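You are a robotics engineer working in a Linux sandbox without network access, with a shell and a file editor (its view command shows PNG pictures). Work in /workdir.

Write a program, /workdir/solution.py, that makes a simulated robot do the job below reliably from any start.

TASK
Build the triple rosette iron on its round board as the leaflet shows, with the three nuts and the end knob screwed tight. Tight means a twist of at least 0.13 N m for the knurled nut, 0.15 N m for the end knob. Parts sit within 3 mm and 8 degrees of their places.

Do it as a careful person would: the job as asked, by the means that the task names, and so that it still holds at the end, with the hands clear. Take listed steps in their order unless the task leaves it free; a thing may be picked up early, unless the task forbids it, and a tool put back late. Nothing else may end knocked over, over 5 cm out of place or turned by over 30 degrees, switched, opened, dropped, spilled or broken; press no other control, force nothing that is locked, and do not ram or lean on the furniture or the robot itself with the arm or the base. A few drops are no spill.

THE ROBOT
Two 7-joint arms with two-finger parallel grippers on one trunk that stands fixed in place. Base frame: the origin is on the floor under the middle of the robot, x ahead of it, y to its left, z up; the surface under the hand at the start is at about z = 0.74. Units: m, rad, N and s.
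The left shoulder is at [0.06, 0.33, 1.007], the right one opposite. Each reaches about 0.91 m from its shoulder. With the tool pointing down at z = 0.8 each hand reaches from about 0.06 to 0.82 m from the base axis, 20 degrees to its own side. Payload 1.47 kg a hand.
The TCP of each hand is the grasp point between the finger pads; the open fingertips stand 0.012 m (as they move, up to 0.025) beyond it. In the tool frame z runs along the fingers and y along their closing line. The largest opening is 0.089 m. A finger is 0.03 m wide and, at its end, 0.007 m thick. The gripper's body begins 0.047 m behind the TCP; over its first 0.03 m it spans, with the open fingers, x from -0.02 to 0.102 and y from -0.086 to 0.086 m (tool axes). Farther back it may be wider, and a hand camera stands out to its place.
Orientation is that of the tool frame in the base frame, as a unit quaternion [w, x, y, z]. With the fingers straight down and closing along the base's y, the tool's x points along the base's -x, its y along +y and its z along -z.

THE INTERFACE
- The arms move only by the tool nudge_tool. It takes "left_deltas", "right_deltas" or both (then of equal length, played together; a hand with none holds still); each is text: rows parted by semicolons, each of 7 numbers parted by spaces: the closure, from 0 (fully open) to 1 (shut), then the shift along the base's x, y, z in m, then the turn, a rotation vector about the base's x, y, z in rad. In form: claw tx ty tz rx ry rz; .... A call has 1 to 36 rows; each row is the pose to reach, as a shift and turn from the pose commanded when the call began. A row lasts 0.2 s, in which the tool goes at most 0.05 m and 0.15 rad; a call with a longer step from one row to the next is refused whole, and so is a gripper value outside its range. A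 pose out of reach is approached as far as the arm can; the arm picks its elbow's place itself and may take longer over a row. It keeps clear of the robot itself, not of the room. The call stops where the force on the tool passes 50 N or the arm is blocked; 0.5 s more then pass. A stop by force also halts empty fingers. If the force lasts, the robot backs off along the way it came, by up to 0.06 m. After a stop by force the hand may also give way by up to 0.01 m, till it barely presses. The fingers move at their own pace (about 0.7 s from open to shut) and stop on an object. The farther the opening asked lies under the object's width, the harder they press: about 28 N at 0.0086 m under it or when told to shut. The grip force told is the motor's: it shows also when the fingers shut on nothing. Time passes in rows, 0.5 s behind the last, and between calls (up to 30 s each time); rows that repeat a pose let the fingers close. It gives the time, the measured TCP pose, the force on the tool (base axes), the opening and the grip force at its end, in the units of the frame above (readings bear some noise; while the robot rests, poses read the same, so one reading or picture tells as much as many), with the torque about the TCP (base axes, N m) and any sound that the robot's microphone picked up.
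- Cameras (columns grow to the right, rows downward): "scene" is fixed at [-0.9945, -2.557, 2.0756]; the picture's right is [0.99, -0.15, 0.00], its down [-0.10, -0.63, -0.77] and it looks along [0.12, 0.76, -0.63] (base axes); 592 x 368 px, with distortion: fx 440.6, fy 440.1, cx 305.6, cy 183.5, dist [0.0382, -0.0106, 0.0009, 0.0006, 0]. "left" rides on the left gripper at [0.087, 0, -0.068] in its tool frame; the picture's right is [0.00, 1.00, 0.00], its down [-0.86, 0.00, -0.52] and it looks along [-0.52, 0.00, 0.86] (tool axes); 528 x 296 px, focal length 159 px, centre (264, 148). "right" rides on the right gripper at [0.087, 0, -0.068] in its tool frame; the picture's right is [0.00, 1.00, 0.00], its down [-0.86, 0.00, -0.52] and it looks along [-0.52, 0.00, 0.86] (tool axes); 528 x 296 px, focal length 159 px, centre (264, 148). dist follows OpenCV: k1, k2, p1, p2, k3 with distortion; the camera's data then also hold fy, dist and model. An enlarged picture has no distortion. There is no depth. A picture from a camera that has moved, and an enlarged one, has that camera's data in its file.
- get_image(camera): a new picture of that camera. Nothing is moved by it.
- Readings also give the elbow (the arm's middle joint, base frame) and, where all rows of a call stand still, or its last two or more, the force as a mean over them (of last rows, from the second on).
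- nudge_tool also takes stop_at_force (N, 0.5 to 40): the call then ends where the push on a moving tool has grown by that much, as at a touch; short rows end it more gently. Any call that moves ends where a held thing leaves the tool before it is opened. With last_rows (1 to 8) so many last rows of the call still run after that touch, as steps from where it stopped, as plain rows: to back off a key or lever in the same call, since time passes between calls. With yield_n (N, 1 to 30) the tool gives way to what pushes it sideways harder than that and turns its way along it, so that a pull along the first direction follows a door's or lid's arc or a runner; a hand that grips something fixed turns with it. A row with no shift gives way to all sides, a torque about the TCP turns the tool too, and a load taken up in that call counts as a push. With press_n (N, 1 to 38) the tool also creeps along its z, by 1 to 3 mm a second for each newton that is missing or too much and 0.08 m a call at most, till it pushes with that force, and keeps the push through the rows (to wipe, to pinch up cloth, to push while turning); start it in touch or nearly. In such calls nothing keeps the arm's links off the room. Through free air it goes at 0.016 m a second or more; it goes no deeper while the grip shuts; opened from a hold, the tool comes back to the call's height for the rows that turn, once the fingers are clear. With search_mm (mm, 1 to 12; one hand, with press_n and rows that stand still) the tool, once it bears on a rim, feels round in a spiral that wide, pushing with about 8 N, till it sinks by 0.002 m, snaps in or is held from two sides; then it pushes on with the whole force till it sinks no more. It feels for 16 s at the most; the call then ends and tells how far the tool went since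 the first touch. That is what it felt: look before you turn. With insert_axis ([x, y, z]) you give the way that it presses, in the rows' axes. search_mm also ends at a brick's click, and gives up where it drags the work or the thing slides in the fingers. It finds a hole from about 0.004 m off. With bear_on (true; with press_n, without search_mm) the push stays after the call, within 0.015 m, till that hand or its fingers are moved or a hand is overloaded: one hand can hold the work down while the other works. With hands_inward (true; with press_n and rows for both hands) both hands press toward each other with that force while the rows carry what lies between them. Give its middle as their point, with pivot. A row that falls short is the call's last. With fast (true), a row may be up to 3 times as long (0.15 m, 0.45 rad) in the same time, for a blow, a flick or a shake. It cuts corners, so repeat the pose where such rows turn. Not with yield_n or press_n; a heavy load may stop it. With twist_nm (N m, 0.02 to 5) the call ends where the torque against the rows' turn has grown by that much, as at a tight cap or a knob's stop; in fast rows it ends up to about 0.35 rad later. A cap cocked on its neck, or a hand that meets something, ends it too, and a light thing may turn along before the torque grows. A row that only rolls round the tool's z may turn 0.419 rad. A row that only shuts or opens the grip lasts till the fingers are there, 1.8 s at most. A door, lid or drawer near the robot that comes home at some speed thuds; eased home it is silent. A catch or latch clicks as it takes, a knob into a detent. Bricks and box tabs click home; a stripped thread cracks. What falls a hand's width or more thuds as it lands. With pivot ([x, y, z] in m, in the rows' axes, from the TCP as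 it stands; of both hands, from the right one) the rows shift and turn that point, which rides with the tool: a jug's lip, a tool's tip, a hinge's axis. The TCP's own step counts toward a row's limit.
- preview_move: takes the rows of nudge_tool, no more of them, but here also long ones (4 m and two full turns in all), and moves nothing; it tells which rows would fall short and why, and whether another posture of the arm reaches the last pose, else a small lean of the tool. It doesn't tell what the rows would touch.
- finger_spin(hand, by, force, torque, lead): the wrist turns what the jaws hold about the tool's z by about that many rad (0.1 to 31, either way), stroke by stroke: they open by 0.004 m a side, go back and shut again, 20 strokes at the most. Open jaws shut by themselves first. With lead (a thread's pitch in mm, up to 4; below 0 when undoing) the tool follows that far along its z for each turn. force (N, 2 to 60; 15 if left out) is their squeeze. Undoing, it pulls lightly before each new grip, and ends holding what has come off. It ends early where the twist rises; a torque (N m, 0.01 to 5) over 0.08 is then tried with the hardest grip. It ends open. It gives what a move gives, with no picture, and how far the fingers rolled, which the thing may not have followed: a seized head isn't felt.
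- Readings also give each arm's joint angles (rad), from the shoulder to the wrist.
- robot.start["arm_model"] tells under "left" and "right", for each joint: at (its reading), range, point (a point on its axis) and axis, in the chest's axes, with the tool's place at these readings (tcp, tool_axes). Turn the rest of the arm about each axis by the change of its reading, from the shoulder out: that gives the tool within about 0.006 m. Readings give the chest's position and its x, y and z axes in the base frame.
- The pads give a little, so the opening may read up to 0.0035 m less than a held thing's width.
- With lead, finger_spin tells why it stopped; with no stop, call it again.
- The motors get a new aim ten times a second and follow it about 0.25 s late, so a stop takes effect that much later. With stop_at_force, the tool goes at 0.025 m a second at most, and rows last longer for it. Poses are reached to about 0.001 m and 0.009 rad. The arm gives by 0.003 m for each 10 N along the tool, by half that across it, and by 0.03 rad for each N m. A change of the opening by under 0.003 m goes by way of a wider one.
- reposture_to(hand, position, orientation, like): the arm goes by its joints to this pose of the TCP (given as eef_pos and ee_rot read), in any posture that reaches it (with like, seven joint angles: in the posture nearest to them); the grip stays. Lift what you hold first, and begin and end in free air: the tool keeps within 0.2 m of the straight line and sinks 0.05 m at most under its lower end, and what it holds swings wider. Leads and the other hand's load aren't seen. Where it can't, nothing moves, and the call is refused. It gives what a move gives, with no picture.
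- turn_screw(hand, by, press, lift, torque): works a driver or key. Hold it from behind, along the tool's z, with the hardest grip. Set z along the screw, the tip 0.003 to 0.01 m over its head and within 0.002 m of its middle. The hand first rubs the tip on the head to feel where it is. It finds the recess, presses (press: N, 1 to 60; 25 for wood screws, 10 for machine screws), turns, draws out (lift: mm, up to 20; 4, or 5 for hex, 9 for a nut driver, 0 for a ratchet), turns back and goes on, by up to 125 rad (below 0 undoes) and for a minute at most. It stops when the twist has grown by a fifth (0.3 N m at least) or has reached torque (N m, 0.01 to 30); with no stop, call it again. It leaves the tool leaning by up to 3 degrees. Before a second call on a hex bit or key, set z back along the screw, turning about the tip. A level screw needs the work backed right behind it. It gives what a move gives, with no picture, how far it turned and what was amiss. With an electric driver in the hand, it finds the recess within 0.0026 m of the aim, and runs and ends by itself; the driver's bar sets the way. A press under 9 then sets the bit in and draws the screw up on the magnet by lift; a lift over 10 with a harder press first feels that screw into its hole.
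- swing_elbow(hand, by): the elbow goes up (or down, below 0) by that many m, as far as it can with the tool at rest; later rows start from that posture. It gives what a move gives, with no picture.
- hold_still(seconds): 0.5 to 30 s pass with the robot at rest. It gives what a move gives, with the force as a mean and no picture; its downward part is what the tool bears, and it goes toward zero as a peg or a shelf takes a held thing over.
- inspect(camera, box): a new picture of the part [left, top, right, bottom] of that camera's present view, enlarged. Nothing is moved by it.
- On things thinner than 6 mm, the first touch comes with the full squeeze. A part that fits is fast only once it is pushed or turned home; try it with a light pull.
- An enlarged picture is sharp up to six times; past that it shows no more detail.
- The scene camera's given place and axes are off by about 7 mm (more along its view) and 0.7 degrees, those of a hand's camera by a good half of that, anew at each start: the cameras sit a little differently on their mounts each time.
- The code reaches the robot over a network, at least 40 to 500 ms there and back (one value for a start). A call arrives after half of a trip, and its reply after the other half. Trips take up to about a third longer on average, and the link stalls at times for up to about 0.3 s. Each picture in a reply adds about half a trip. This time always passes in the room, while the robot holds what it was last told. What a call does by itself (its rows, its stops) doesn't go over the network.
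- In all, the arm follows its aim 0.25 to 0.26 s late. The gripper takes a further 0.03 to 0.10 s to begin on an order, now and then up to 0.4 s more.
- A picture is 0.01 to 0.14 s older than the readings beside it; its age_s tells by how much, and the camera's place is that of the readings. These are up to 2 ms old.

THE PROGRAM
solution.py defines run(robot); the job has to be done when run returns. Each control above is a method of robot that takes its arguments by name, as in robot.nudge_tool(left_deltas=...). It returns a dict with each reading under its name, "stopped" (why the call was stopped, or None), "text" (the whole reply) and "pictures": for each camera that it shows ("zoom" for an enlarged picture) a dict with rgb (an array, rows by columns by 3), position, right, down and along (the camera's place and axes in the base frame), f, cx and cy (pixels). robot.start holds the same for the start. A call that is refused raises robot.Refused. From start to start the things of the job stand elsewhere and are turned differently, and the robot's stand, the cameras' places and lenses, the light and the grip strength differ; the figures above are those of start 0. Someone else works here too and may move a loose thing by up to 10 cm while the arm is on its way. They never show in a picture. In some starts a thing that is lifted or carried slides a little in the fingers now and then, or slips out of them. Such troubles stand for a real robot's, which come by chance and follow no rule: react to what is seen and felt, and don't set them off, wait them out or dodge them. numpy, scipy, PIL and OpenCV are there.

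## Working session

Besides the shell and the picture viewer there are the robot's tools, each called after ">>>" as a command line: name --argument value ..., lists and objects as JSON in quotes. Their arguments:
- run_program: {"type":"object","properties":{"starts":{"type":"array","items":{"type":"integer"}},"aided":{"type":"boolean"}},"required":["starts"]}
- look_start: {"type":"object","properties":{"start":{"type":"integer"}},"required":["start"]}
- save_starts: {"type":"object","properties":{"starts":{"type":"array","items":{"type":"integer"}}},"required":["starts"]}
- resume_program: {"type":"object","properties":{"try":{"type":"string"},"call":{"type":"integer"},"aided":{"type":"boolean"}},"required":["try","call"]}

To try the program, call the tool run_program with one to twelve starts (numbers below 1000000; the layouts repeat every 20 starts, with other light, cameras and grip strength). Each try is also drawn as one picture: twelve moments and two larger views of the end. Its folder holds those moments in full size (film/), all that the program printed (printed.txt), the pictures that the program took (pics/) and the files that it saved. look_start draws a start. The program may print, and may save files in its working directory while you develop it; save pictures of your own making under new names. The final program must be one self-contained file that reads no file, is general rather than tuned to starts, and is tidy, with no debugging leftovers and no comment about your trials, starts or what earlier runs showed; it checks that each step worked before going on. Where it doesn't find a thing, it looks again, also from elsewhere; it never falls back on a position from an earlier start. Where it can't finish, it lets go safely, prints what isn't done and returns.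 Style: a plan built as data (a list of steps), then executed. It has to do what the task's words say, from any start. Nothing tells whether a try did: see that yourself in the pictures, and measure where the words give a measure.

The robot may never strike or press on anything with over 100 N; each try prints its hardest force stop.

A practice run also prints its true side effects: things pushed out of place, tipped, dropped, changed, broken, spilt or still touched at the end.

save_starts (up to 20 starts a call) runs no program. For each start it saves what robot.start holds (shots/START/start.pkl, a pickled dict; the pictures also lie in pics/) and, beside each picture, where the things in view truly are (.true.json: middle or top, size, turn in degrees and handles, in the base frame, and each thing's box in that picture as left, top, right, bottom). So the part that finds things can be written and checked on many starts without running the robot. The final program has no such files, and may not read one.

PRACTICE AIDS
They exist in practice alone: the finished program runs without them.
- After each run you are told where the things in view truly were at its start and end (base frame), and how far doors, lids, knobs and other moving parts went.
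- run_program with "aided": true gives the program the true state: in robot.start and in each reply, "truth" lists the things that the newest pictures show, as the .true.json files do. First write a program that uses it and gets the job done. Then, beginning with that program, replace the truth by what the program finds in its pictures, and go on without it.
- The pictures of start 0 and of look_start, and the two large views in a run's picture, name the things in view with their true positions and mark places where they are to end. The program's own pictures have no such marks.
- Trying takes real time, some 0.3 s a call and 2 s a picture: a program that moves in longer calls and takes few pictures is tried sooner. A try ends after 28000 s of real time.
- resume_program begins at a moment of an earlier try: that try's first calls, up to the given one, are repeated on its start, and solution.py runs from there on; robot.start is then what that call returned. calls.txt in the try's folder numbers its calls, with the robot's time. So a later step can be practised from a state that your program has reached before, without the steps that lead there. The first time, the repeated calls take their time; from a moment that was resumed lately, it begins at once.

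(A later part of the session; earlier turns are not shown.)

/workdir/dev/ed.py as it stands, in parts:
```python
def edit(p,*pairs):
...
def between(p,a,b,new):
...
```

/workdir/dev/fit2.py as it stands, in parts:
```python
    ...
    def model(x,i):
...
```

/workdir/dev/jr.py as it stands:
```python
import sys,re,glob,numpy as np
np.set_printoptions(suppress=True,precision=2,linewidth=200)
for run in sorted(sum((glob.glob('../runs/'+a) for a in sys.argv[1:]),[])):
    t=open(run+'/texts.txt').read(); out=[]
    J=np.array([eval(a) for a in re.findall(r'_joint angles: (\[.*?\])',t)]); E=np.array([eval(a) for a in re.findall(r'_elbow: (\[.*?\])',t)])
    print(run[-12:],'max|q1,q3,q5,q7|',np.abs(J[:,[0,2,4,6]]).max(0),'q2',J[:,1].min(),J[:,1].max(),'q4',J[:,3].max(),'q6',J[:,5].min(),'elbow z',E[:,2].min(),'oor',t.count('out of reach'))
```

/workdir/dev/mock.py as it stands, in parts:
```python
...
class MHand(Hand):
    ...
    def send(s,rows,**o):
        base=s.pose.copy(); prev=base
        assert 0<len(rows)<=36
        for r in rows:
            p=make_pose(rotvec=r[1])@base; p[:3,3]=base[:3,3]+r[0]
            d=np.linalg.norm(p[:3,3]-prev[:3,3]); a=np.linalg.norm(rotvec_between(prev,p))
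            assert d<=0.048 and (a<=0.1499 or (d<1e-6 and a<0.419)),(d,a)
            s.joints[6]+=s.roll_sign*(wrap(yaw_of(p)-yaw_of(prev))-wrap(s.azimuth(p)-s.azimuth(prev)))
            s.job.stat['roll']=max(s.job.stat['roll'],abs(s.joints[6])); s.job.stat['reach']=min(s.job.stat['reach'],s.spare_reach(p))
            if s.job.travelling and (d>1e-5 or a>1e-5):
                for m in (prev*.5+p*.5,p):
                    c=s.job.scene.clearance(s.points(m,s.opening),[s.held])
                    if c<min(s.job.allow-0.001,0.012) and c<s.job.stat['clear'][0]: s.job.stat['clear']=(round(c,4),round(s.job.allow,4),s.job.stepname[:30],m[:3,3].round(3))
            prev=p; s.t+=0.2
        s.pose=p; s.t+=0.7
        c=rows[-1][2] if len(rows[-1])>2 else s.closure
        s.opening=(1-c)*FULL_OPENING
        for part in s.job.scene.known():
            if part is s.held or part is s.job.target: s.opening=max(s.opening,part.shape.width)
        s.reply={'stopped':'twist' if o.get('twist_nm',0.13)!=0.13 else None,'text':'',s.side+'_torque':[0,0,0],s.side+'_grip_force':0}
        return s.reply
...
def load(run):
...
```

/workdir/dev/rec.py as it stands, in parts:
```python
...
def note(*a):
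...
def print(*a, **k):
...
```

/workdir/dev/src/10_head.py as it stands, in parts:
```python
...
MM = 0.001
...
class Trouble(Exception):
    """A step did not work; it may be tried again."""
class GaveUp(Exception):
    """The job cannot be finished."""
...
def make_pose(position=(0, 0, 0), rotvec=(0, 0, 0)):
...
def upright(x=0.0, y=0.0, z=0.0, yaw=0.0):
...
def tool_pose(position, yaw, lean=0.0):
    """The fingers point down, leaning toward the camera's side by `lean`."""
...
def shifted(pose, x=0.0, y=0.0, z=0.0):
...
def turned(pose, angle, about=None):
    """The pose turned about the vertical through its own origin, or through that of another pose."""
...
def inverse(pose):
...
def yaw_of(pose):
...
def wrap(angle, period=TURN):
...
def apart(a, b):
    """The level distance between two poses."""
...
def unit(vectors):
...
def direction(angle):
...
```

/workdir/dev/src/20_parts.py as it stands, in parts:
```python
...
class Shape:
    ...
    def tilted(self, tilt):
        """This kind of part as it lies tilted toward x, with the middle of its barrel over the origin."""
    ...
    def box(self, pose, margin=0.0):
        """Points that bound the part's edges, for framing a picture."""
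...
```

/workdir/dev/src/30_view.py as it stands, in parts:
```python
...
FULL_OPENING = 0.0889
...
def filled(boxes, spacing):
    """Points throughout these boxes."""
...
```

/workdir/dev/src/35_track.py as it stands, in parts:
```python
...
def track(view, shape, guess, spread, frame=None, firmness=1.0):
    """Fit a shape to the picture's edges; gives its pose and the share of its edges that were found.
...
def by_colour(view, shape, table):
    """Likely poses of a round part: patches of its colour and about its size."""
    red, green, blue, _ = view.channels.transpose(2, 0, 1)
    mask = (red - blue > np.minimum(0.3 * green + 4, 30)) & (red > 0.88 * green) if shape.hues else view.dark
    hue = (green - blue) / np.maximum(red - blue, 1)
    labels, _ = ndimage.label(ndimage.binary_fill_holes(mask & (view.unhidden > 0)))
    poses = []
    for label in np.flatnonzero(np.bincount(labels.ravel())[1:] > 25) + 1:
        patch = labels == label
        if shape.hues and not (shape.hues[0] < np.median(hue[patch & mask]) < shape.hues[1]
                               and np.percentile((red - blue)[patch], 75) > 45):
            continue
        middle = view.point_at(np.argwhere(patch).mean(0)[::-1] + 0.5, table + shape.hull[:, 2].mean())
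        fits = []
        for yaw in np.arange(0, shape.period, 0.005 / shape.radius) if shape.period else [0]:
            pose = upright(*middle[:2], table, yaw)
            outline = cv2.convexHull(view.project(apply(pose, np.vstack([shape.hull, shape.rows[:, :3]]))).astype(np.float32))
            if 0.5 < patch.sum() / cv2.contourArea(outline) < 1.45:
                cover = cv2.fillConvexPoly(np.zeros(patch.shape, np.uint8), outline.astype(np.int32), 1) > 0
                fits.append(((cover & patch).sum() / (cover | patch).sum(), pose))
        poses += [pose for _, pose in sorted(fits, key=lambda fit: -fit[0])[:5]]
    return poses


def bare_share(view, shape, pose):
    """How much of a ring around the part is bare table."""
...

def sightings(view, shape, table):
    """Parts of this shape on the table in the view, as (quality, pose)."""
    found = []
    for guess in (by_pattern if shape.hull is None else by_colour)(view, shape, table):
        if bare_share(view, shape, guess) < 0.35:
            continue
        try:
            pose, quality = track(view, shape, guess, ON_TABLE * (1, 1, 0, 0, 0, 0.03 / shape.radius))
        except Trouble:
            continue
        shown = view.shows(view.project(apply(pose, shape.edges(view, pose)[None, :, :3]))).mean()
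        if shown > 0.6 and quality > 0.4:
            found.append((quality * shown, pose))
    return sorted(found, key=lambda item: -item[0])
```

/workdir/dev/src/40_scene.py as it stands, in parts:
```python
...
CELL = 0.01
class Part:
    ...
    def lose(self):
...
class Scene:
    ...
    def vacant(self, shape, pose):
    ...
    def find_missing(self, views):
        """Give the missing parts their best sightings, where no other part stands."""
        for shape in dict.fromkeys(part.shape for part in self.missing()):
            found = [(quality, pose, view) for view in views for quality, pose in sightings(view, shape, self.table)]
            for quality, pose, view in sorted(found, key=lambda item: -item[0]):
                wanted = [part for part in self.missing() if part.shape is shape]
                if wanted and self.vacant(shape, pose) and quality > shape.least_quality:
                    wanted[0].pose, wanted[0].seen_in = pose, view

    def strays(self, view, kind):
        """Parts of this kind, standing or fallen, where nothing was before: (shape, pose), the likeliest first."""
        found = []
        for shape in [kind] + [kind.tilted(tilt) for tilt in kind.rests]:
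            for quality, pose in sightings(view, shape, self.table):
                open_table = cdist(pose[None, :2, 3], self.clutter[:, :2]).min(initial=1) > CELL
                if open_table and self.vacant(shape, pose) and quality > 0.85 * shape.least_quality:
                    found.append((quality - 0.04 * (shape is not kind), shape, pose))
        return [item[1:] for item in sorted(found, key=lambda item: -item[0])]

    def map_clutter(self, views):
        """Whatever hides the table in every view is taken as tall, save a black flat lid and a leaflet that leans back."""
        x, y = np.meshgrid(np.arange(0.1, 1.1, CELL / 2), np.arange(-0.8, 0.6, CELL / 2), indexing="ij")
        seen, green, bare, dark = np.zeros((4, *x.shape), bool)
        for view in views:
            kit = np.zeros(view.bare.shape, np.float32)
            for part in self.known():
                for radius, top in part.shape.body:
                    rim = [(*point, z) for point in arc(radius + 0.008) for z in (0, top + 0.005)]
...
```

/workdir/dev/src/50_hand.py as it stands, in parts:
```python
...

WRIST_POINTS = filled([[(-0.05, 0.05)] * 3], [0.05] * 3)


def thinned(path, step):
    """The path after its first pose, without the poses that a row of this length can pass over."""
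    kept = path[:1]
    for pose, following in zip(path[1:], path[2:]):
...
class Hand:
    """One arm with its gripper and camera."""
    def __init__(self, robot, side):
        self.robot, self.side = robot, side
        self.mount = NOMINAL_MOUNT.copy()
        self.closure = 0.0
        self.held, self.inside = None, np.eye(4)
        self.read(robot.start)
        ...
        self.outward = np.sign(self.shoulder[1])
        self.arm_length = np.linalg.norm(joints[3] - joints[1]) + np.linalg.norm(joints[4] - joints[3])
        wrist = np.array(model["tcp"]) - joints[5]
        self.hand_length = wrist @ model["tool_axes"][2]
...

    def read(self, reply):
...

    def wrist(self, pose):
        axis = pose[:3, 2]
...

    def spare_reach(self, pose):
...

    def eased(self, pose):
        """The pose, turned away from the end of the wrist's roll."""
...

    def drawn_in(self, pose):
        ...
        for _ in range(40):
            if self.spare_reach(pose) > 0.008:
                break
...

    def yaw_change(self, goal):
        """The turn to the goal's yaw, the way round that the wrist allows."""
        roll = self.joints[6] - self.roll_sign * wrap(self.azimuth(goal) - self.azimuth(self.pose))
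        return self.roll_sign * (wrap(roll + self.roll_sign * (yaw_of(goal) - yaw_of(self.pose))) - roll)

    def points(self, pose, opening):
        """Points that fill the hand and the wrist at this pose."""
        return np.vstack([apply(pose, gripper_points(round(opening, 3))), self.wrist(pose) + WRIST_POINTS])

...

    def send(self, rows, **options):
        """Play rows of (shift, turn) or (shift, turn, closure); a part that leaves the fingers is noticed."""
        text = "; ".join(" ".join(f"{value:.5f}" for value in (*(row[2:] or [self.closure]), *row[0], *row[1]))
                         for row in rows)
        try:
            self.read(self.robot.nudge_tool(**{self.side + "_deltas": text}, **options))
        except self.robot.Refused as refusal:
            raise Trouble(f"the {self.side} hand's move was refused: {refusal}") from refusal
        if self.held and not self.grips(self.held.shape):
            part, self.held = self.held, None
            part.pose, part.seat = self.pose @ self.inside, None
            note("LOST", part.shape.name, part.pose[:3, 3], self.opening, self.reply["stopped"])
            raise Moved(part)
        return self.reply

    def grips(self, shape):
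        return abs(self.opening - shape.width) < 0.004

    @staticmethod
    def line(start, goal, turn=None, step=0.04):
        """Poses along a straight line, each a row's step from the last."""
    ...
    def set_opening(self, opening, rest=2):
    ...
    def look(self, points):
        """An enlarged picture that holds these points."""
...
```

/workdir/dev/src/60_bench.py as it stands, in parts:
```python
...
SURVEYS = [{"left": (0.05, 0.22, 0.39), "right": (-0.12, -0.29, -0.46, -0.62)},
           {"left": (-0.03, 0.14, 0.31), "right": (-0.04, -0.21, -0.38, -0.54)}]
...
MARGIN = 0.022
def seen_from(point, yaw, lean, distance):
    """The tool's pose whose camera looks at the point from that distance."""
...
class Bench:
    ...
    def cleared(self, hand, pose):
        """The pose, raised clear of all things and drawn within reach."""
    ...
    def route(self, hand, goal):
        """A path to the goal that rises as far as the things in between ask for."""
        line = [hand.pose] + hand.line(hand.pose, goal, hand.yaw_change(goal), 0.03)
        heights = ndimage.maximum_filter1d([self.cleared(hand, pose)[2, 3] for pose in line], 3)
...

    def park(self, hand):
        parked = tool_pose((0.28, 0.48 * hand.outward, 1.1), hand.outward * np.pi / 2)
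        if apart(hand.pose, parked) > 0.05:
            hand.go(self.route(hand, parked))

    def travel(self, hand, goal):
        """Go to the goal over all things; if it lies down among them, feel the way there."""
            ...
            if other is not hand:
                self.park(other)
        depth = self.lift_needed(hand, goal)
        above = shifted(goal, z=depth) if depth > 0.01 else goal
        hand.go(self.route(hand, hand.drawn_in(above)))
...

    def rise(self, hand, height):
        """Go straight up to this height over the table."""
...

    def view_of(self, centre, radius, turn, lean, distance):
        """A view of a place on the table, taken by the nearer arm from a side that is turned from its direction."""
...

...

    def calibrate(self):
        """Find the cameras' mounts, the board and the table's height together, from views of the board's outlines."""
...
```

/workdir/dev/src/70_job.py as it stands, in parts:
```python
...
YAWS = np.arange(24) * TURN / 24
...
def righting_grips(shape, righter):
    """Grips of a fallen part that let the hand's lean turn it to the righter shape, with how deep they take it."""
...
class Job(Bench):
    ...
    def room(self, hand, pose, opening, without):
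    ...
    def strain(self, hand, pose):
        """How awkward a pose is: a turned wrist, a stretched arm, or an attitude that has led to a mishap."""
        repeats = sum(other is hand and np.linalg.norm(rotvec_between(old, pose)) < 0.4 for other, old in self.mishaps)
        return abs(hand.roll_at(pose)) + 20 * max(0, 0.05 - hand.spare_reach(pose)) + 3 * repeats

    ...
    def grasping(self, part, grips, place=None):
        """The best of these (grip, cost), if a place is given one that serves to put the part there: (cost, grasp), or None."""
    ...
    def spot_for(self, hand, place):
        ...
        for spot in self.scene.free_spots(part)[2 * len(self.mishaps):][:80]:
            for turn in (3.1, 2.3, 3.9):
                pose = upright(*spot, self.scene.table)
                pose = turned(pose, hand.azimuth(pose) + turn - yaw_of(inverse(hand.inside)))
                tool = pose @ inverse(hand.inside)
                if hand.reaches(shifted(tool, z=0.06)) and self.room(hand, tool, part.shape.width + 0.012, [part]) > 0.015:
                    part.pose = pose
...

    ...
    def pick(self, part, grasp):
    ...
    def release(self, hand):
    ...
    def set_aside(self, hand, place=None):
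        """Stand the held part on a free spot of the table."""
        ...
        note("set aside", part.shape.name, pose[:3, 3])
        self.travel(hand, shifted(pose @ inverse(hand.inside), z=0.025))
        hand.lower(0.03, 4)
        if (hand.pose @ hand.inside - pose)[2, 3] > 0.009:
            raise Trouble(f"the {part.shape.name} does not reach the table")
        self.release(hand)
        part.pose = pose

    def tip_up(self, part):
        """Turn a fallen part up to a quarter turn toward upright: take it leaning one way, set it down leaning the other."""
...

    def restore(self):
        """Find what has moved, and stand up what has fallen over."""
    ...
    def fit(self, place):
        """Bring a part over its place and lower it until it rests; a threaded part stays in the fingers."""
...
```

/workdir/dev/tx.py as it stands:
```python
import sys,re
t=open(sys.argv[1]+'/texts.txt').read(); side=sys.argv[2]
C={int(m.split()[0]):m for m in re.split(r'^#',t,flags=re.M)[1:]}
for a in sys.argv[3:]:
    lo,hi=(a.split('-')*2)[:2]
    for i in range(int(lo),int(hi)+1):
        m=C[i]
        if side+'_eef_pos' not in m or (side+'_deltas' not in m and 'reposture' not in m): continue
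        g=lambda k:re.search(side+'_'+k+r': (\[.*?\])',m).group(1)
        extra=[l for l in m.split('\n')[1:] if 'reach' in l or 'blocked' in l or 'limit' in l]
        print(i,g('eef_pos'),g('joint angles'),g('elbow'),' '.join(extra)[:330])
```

View /workdir/dev/t.png

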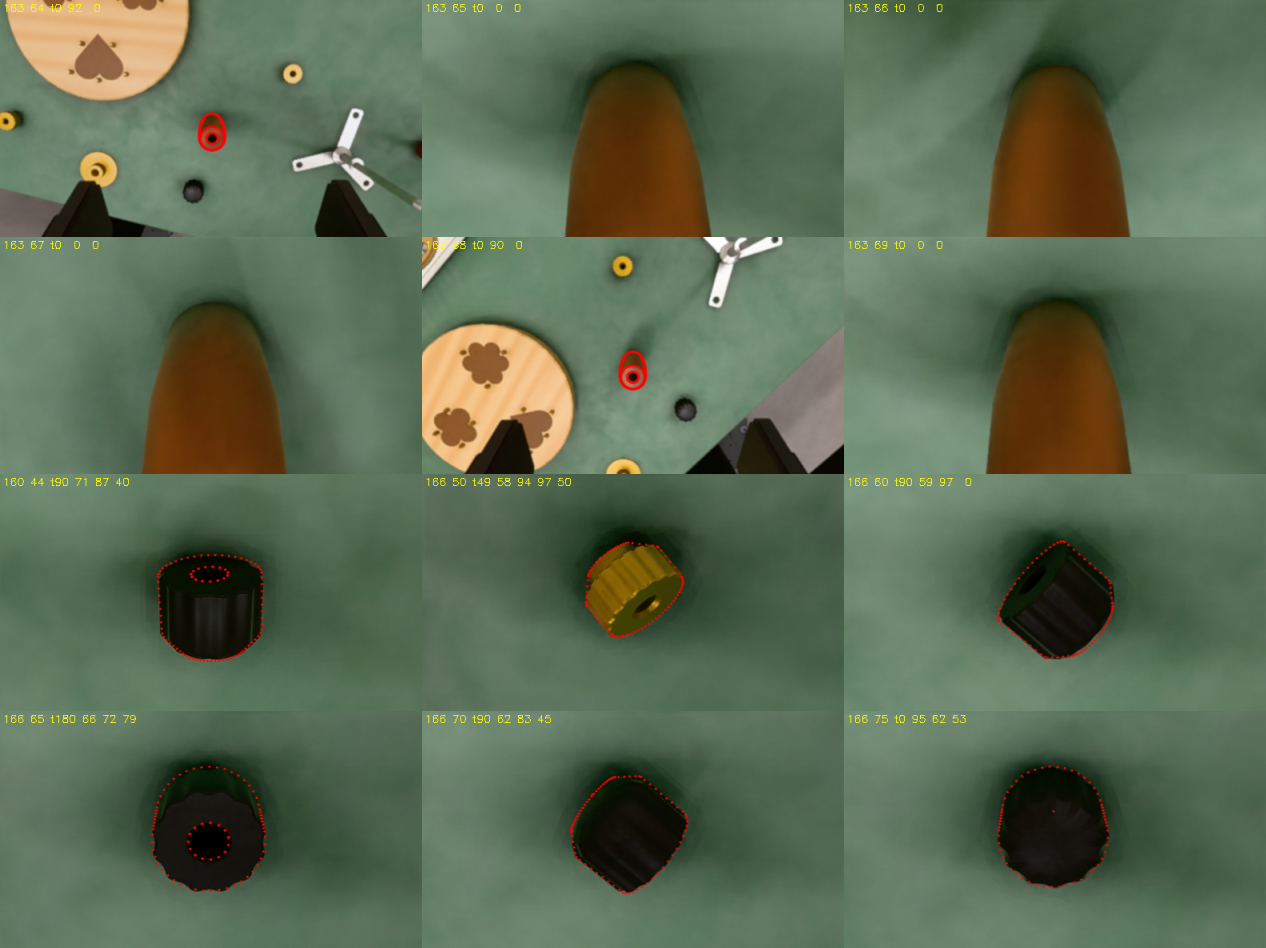

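```bash
cd /workdir/dev
python - <<'E'
from ed import *
edit('50_hand.py',('''WRIST_POINTS = filled([[(-0.05, 0.05)] * 3], [0.05] * 3)
''','''WRIST_POINTS = filled([[(-0.05, 0.05)] * 3], [0.05] * 3)
UP = np.array([0, 0, 1.0])
LEAST_BEND = 0.3  # a straighter wrist makes the arm swing round
# The wrist's place, how much farther the arm could stretch, and the wrist's last two joints.
Posture = namedtuple("Posture", "wrist spare bend roll")
'''),
('''        self.arm_length = np.linalg.norm(joints[3] - joints[1]) + np.linalg.norm(joints[4] - joints[3])
''','''        self.upper_arm, self.forearm = np.linalg.norm(joints[[3, 4]] - joints[[1, 3]], axis=1)
        self.droop = np.arccos(abs(unit(joints[4] - joints[3]) @ model["axis"][4]))
        self.swing_sign = np.sign(model["axis"][0][2])
'''))
between('50_hand.py','    def wrist(self','    def eased(','''    def posture(self, pose):
        """How the arm stands at a pose, with its elbow up."""
        axis = pose[:3, 2]
        wrist = back = pose[:3, 3] - self.hand_length * axis
        for _ in range(3):
            away = wrist - self.shoulder
            distance, level = np.linalg.norm(away), unit(away * (1, 1, 0))
            cosine = (self.forearm ** 2 + distance ** 2 - self.upper_arm ** 2) / (2 * self.forearm * distance)
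            dip = np.arccos(min(1, cosine)) + self.droop - np.arcsin(away[2] / distance)
            forearm = np.cos(dip) * level - np.sin(dip) * UP
            side = -np.sign(axis @ (np.sin(dip) * level + np.cos(dip) * UP))
            offset = side * unit(forearm - (forearm @ axis) * axis)
            wrist = back - self.wrist_offset * offset
        return Posture(wrist, self.upper_arm + self.forearm - np.linalg.norm(wrist - self.shoulder),
                       side * np.arccos(forearm @ axis), self.roll_sign * np.arctan2(offset @ pose[:3, 1], offset @ pose[:3, 0]))

    def roll_at(self, pose, near=0.06):
        """The wrist's last joint at a pose. The elbow's share in it is known only near the hand."""
        share = self.joints[6] - self.posture(self.pose).roll if apart(pose, self.pose) < near else 0
        return wrap(self.posture(pose).roll + share)

    def reaches(self, pose, spare_roll=0.6, least_bend=LEAST_BEND):
        posture = self.posture(pose)
        return (0.012 < posture.spare < 0.45 and posture.bend > least_bend
                and abs(self.roll_at(pose)) < self.roll_limit - spare_roll)

    def wound_up(self):
        """Whether the arm has strayed into a posture from which it does not get everywhere."""
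        flipped = self.joints[5] < -0.1 and self.posture(self.pose).bend > 0
        return (flipped or abs(self.joints[4]) > 2.4 or max(abs(self.joints[0]), abs(self.joints[2])) > 2.9
                or self.reply[self.side + "_elbow"][2] < self.shoulder[2] - 0.02)

    def unbent(self, pose):
        """The pose, leaning no more than keeps the wrist bent."""
        while pose[2, 0] > 0.05 and self.posture(pose).bend < LEAST_BEND:
            pose = pose @ make_pose(rotvec=(0, -0.05, 0))
        return pose

''')
edit('50_hand.py',("if self.spare_reach(pose) > 0.008:","if self.posture(pose).spare > 0.008:"),
('''        roll = self.joints[6] - self.roll_sign * wrap(self.azimuth(goal) - self.azimuth(self.pose))
        return self.roll_sign * (wrap(roll + self.roll_sign * (yaw_of(goal) - yaw_of(self.pose))) - roll)
''','''        about = self.roll_sign * (self.roll_at(goal, np.inf) - self.joints[6]) + self.azimuth(goal) - self.azimuth(self.pose)
        return about + wrap(yaw_of(goal) - yaw_of(self.pose) - about)
'''),
("self.wrist(pose) + WRIST_POINTS","self.posture(pose).wrist + WRIST_POINTS"),
('''    def send(self, rows, **options):
        """Play rows of (shift, turn) or (shift, turn, closure); a part that leaves the fingers is noticed."""
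        text = "; ".join(" ".join(f"{value:.5f}" for value in (*(row[2:] or [self.closure]), *row[0], *row[1]))
                         for row in rows)
        try:
            self.read(self.robot.nudge_tool(**{self.side + "_deltas": text}, **options))
''','''    def command(self, control, **arguments):
        """Call one of the robot's controls; a part that leaves the fingers is noticed."""
        try:
            self.read(control(**arguments))
'''),
('''    def grips(self, shape):''','''    def send(self, rows, **options):
        """Play rows of (shift, turn) or (shift, turn, closure)."""
        text = "; ".join(" ".join(f"{value:.5f}" for value in (*(row[2:] or [self.closure]), *row[0], *row[1]))
                         for row in rows)
        return self.command(self.robot.nudge_tool, **{self.side + "_deltas": text}, **options)

    def raise_elbow(self):
        with contextlib.suppress(Trouble):
            self.command(self.robot.swing_elbow, hand=self.side, by=0.3)

    def reposture(self, height):
        """Go by the joints to the arm's usual posture, ahead of the shoulder at this height."""
        azimuth = float(np.clip(self.azimuth(self.pose), -0.6, 0.6))
        goal = tool_pose((*self.shoulder[:2] + 0.42 * direction(azimuth), height), azimuth + np.pi)
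        x, y, z, w = Rotation.from_matrix(goal[:3, :3]).as_quat().tolist()
        self.command(self.robot.reposture_to, hand=self.side, position=goal[:3, 3].tolist(), orientation=[w, x, y, z],
                     like=[float(self.swing_sign * azimuth), 0, 0, 1.8, 0, 1.3, 0])

    def grips(self, shape):'''))
edit('60_bench.py',("line = [hand.pose] + hand.line(hand.pose, goal, hand.yaw_change(goal), 0.03)","line = [hand.unbent(pose) for pose in [hand.pose] + hand.line(hand.pose, goal, hand.yaw_change(goal), 0.03)]"),
('''    def park(self, hand):
        parked = tool_pose((0.28, 0.48 * hand.outward, 1.1), hand.outward * np.pi / 2)
        if apart(hand.pose, parked) > 0.05:
''','''    def unwind(self, hand):
        """Bring an arm that has wound itself up back to its usual posture, high over all things."""
        if hand.wound_up():
            note("UNWIND", hand.side, hand.joints)
            hand.raise_elbow()
            with contextlib.suppress(Trouble):
                self.rise(hand, 0.34)
            if hand.pose[2, 3] > self.scene.table + 0.28:
                hand.reposture(self.scene.table + 0.36)
            note("unwound", hand.pose[:3, 3], hand.joints)

    def park(self, hand):
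        parked = tool_pose((0.28, 0.48 * hand.outward, 1.1), hand.outward * np.pi / 2)
        if apart(hand.pose, parked) > 0.05:
            self.unwind(hand)
'''),
('''                self.park(other)
''','''                self.park(other)
        self.unwind(hand)
'''))
between('60_bench.py','    def view_of','    def calibrate','''    def view_of(self, points, turn, lean, distance):
        """A view of these points, taken by the nearer arm from a side that is turned from its direction."""
        centre = points.mean(0)
        hand = min(self.hands, key=lambda hand: np.linalg.norm(hand.shoulder - centre))
        yaw = hand.azimuth(upright(*centre)) + turn
        self.travel(hand, self.cleared(hand, hand.unbent(seen_from(centre, yaw, lean, distance))))
        if not hand.held and hand.closure:
            hand.set_opening(FULL_OPENING, rest=3)
        return hand.look(points)

    def find_again(self, part):
        """Look for a part around its last place, then all over the table, and see from close by how it stands or lies."""
        kind = part.shape.kind
        for hand in self.hands:
            self.rise(hand, 0.22)
        around = kind.box(upright(*part.last_place[:2], self.scene.table), 0.13)
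        nearby = (self.view_of(around, turn, 0.35, 0.34) for turn in (3.1, 2.0, 4.2))
        for view in itertools.chain(nearby, *map(self.scan, SURVEYS)):
            for shape, place in self.scene.strays([view], kind)[:1]:
                part.shape, part.pose = shape, place
                try:
                    views = [self.view_of(shape.box(place, 0.018), turn, 0.15, 0.16 + kind.radius) for turn in (2.1, 3.1, 4.1)]
                finally:
                    part.pose = None
                for shape, pose in self.scene.strays(views, kind):
                    if apart(pose, place) < 0.03:
                        part.shape, part.pose = shape, pose
                        note("found again", views[0].index, shape.name, shape.tilt, pose[:3, 3], yaw_of(pose))
                        return
        raise GaveUp(f"the {kind.name} is nowhere to be found")

''')
between('40_scene.py','    def strays','    def map_clutter','''    def strays(self, views, kind):
        """Parts of this kind, standing or fallen, where nothing was before: (shape, pose), the likeliest in all views first."""
        found = []
        for view, shape in itertools.product(views, [kind] + [kind.tilted(tilt) for tilt in kind.rests]):
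            for quality, pose in sightings(view, shape, self.table, self.vacant)[:3]:
                if quality > 0.85 * shape.least_quality and cdist(pose[None, :2, 3], self.clutter[:, :2]).min(initial=1) > CELL:
                    found.append((sum(agreement(other, shape, pose) for other in views), shape, pose))
        return [item[1:] for item in sorted(found, key=lambda item: -item[0])]

''')
edit('40_scene.py',("sightings(view, shape, self.table)]","sightings(view, shape, self.table, self.vacant)]"))
edit('35_track.py',('''def sightings(view, shape, table):
    """Parts of this shape on the table in the view, as (quality, pose)."""''','''def agreement(view, shape, pose):
    """The share of its edges that a part shows in a view, at very nearly this pose."""
    try:
        return track(view, shape, pose, (0.5 * MM, 0.5 * MM, 0, 0, 0, 0.04), firmness=3)[1]
    except Trouble:
        return 0.0


def sightings(view, shape, table, vacant):
    """Parts of this shape at vacant places of the table, as (quality, pose)."""'''),
("if bare_share(view, shape, guess) < 0.35:","if not vacant(shape, guess) or bare_share(view, shape, guess) < 0.35:"),
("poses += [pose for _, pose in sorted(fits, key=lambda fit: -fit[0])[:5]]","poses += [pose for overlap, pose in fits if overlap > 0.85 * max(fit[0] for fit in fits)]"))
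edit('70_job.py',('''        return abs(hand.roll_at(pose)) + 20 * max(0, 0.05 - hand.spare_reach(pose)) + 3 * repeats''','''        posture = hand.posture(pose)
        return abs(hand.roll_at(pose)) + 20 * max(0, 0.05 - posture.spare) + 4 * max(0, 0.5 - posture.bend) + 3 * repeats'''),
("a turned wrist, a stretched arm,","a turned or straight wrist, a stretched arm,"),
('''            for turn in (3.1, 2.3, 3.9):
                pose = upright(*spot, self.scene.table)''','''            for turn, least_bend in ((2.3, LEAST_BEND), (3.9, LEAST_BEND), (np.pi, -1.25)):
                pose = upright(*spot, self.scene.table)'''),
("if hand.reaches(shifted(tool, z=0.06)) and self.room(hand, tool, part.shape.width + 0.012, [part]) > 0.015:",
 "if (all(hand.reaches(shifted(tool, z=z), least_bend=least_bend) for z in (0, 0.06))\n                        and self.room(hand, tool, part.shape.width + 0.012, [part]) > MARGIN):"),
('''        self.travel(hand, shifted(pose @ inverse(hand.inside), z=0.025))
''','''        hover = shifted(pose @ inverse(hand.inside), z=0.025)
        self.travel(hand, self.cleared(hand, hand.unbent(shifted(hover, z=0.02))))
        hand.raise_elbow()
        self.travel(hand, hover)
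'''),
('''        self.release(hand)
        part.pose = pose
''','''        self.release(hand)
        part.pose = pose
        self.travel(hand, self.cleared(hand, hand.unbent(hand.pose)))
'''))
between('70_job.py','    def tip_up(','    def restore(','''    def righting(self, part):
        """How to take a fallen part, and its shape once it is tipped up; failing that it can only be laid elsewhere."""
        shape = part.shape
        for tilt in (max(0, shape.tilt - np.pi / 2) + shape.slack, shape.tilt):
            righter, ways = shape.tilted(tilt), []
            grips = [(grip, 500 * max(0, 0.006 - depth) + 2 * abs(grip[2, 0]))
                     for grip, depth in righting_grips(shape, righter) if depth > 0.003]
            for part.pose in [turned(part.pose, yaw) for yaw in ([0] if shape.period else YAWS)]:
                if way := self.grasping(part, grips):
                    ways.append((*way, part.pose))
            if ways:
                _, grasp, part.pose = min(ways, key=lambda way: way[0])
                return grasp, righter
        raise Trouble(f"no hand can take the fallen {shape.name}")

    def tip_up(self, part):
        """Turn a fallen part up to a quarter turn toward upright: take it leaning one way, set it down leaning the other."""
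        if not any(hand.held for hand in self.hands):
            grasp, righter = self.righting(part)
            self.pick(part, grasp)
            part.shape, grasp.hand.inside = righter, inverse(righter.rest @ inverse(part.shape.rest) @ grasp.grip)
        self.set_aside(next(hand for hand in self.hands if hand.held))
        part.lose()

''')
E
sed -i 's/s.spare_reach(p)/s.posture(p).spare/' mock.py
cat > v8.py <<'E'
from util import *
import re,types
from scipy.spatial.transform import Rotation
for run in ('026_start133','027_start166'):
    st=pickle.load(open(f'../runs/{run}/start_small.pkl','rb')); t=open(f'../runs/{run}/texts.txt').read()
    for side in ('left','right'):
        h=Hand(types.SimpleNamespace(start=st),side); g=lambda k:np.array([eval(a) for a in re.findall(side+'_'+k+r': (\[.*?\])',t)])
        P,Q,J,E=g('eef_pos'),g('ee_rot'),g('joint angles'),g('elbow'); out=[]
        for p,q,j,e in zip(P,Q,J,E):
            pose=make_pose(p,Rotation.from_quat([*q[1:],q[0]]).as_rotvec()); m=h.posture(pose)
            n=unit(np.cross(m.wrist-h.shoulder,[0,0,1])); off=abs((e-h.shoulder)@n)
            out.append((off,m.bend-j[5],wrap(m.roll-j[6]),np.linalg.norm(m.wrist-e)-h.forearm,np.arcsin(pose[2,0])))
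        o=np.array(out); k=o[:,0]<0.03
        print(run,side,h.swing_sign,round(h.droop,3),k.sum(),len(o),'elbow-up err',np.percentile(np.abs(o[k,1:4]),[50,95],axis=0).round(3).tolist(),'all',np.percentile(np.abs(o[:,1:4]),[50,95],axis=0).round(3).tolist(),'max lean',o[k,4].max().round(2))
E
python v8.py
```

```text
026_start133 left -1.0 0.223 91 386 elbow-up err [[0.003, 0.041, 0.001], [0.383, 2.72, 0.003]] all [[0.046, 0.242, 0.003], [0.156, 0.56, 0.01]] max lean 0.56
026_start133 right 1.0 0.223 32 386 elbow-up err [[0.003, 0.053, 0.001], [0.016, 0.11, 0.003]] all [[0.021, 0.202, 0.001], [0.046, 0.314, 0.003]] max lean 0.5
027_start166 left -1.0 0.223 49 522 elbow-up err [[0.004, 0.036, 0.001], [0.024, 0.144, 0.004]] all [[0.111, 0.462, 0.006], [0.459, 0.983, 0.025]] max lean 1.11
027_start166 right 1.0 0.223 15 522 elbow-up err [[1.523, 2.949, 0.12], [3.078, 3.045, 0.147]] all [[0.618, 0.609, 0.006], [2.253, 2.812, 0.141]] max lean 0.36
```

```bash
cd /workdir/dev; ls -la . src; wc -l src/*.py
```

```text
.:
total 270032
drwxr-xr-x 6 agent agent      4096 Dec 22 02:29 .
drwxr-xr-x 7 agent agent      4096 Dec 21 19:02 ..
-rw-r--r-- 1 agent agent       968 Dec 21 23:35 a0.txt
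-rw-r--r-- 1 agent agent      1006 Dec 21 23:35 a1.txt
-rw-r--r-- 1 agent agent      4192 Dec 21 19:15 base.py
-rw-r--r-- 1 agent agent      1445 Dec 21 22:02 build.py
-rw-r--r-- 1 agent agent       360 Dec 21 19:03 cal4.npy
-rw-r--r-- 1 agent agent       798 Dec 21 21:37 chk_survey.py
-rw-r--r-- 1 agent agent      1056 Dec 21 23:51 d1.py
-rw-r--r-- 1 agent agent  59910183 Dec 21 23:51 drops.pkl
-rw-r--r-- 1 agent agent       372 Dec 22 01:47 ed.py
-rw-r--r-- 1 agent agent      4182 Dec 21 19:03 fit0.py
-rw-r--r-- 1 agent agent      2226 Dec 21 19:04 fit1.py
-rw-r--r-- 1 agent agent      2332 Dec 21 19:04 fit2.py
-rw-r--r-- 1 agent agent      2090 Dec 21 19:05 fit3.py
-rw-r--r-- 1 agent agent      3046 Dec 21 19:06 fit4.py
-rw-r--r-- 1 agent agent      1016 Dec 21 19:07 fit5.py
-rw-r--r-- 1 agent agent      1909 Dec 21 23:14 g1.py
-rw-r--r-- 1 agent agent       156 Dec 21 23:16 g1a.txt
-rw-r--r-- 1 agent agent       299 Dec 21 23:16 g1b.txt
-rw-r--r-- 1 agent agent      1448 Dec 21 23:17 g2.py
-rw-r--r-- 1 agent agent  62457515 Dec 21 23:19 grip_c.pkl
-rw-r--r-- 1 agent agent       546 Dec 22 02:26 jr.py
-rw-r--r-- 1 agent agent       574 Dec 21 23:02 k1.py
-rw-r--r-- 1 agent agent      1200 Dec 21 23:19 k10.py
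-rw-r--r-- 1 agent agent      1202 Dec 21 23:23 k11.py
-rw-r--r-- 1 agent agent       929 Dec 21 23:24 k12.py
-rw-r--r-- 1 agent agent       909 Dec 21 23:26 k13.py
-rw-r--r-- 1 agent agent      1047 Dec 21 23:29 k14.py
-rw-r--r-- 1 agent agent      1020 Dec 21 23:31 k15.py
-rw-r--r-- 1 agent agent      1144 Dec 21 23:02 k2.py
-rw-r--r-- 1 agent agent       389 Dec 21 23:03 k3.py
-rw-r--r-- 1 agent agent       928 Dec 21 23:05 k4.py
-rw-r--r-- 1 agent agent      1076 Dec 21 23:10 k5.py
-rw-r--r-- 1 agent agent       929 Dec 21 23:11 k6.py
-rw-r--r-- 1 agent agent       447 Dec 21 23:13 k7.py
-rw-r--r-- 1 agent agent       716 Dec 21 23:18 k8.py
-rw-r--r-- 1 agent agent       597 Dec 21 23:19 k9.py
-rw-r--r-- 1 agent agent    736470 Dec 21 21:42 m0.png
-rw-r--r-- 1 agent agent   3419851 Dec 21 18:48 m1.png
-rw-r--r-- 1 agent agent       780 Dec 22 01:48 m1.py
-rw-r--r-- 1 agent agent    200099 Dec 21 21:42 m101.png
-rw-r--r-- 1 agent agent    255886 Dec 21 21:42 m108.png
-rw-r--r-- 1 agent agent    276590 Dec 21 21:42 m118.png
-rw-r--r-- 1 agent agent   3508467 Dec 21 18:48 m2.png
-rw-r--r-- 1 agent agent       525 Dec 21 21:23 m2.py
-rw-r--r-- 1 agent agent   3475676 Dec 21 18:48 m3.png
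-rw-r--r-- 1 agent agent      3297 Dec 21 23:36 m3.py
-rw-r--r-- 1 agent agent      2411 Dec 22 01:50 m4.py
-rw-r--r-- 1 agent agent       803 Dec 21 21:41 maps.py
-rw-r--r-- 1 agent agent      1085 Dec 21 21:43 margins.py
-rw-r--r-- 1 agent agent      4171 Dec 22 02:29 mock.py
-rw-r--r-- 1 agent agent       910 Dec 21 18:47 mont.py
-rw-r--r-- 1 agent agent       325 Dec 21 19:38 prof.py
-rw-r--r-- 1 agent agent      2513 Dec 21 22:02 rec.py
-rw-r--r-- 1 agent agent      1344 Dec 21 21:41 remap.py
-rw-r--r-- 1 agent agent 140866279 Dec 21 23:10 round_views.pkl
drwxr-xr-x 2 agent agent      4096 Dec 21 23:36 src
drwxr-xr-x 2 agent agent      4096 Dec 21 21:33 src_bak1
drwxr-xr-x 2 agent agent      4096 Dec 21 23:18 src_bak2
drwxr-xr-x 2 agent agent      4096 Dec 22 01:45 src_bak3
-rw-r--r-- 1 agent agent   1102529 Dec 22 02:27 t.png
-rw-r--r-- 1 agent agent       498 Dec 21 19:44 t1.py
-rw-r--r-- 1 agent agent      1227 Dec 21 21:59 t2.py
-rw-r--r-- 1 agent agent       828 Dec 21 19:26 test_detect.py
-rw-r--r-- 1 agent agent      1085 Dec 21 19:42 test_scene.py
-rw-r--r-- 1 agent agent       545 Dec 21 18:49 tile.py
-rw-r--r-- 1 agent agent       589 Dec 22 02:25 tx.py
-rw-r--r-- 1 agent agent      1960 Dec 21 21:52 util.py
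-rw-r--r-- 1 agent agent      1075 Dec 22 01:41 v1.py
-rw-r--r-- 1 agent agent       558 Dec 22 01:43 v2.py
-rw-r--r-- 1 agent agent       356 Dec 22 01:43 v3.py
-rw-r--r-- 1 agent agent       886 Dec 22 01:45 v4.py
-rw-r--r-- 1 agent agent       871 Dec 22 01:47 v5.py
-rw-r--r-- 1 agent agent       344 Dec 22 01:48 v6.py
-rw-r--r-- 1 agent agent      1245 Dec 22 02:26 v7.py
-rw-r--r-- 1 agent agent      1102 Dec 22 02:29 v8.py

src:
total 104
drwxr-xr-x 2 agent agent  4096 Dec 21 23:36 .
drwxr-xr-x 6 agent agent  4096 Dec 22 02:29 ..
-rw-r--r-- 1 agent agent  2616 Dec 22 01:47 10_head.py
-rw-r--r-- 1 agent agent  8710 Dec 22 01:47 20_parts.py
-rw-r--r-- 1 agent agent  4377 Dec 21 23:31 30_view.py
-rw-r--r-- 1 agent agent 10838 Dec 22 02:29 35_track.py
-rw-r--r-- 1 agent agent  7058 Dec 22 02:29 40_scene.py
-rw-r--r-- 1 agent agent 11266 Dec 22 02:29 50_hand.py
-rw-r--r-- 1 agent agent  2910 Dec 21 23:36 55_strokes.py
-rw-r--r-- 1 agent agent 11850 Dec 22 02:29 60_bench.py
-rw-r--r-- 1 agent agent 20512 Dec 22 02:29 70_job.py
  102 src/10_head.py
  161 src/20_parts.py
   86 src/30_view.py
  200 src/35_track.py
  130 src/40_scene.py
  228 src/50_hand.py
   55 src/55_strokes.py
  211 src/60_bench.py
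  415 src/70_job.py
 1588 total
```

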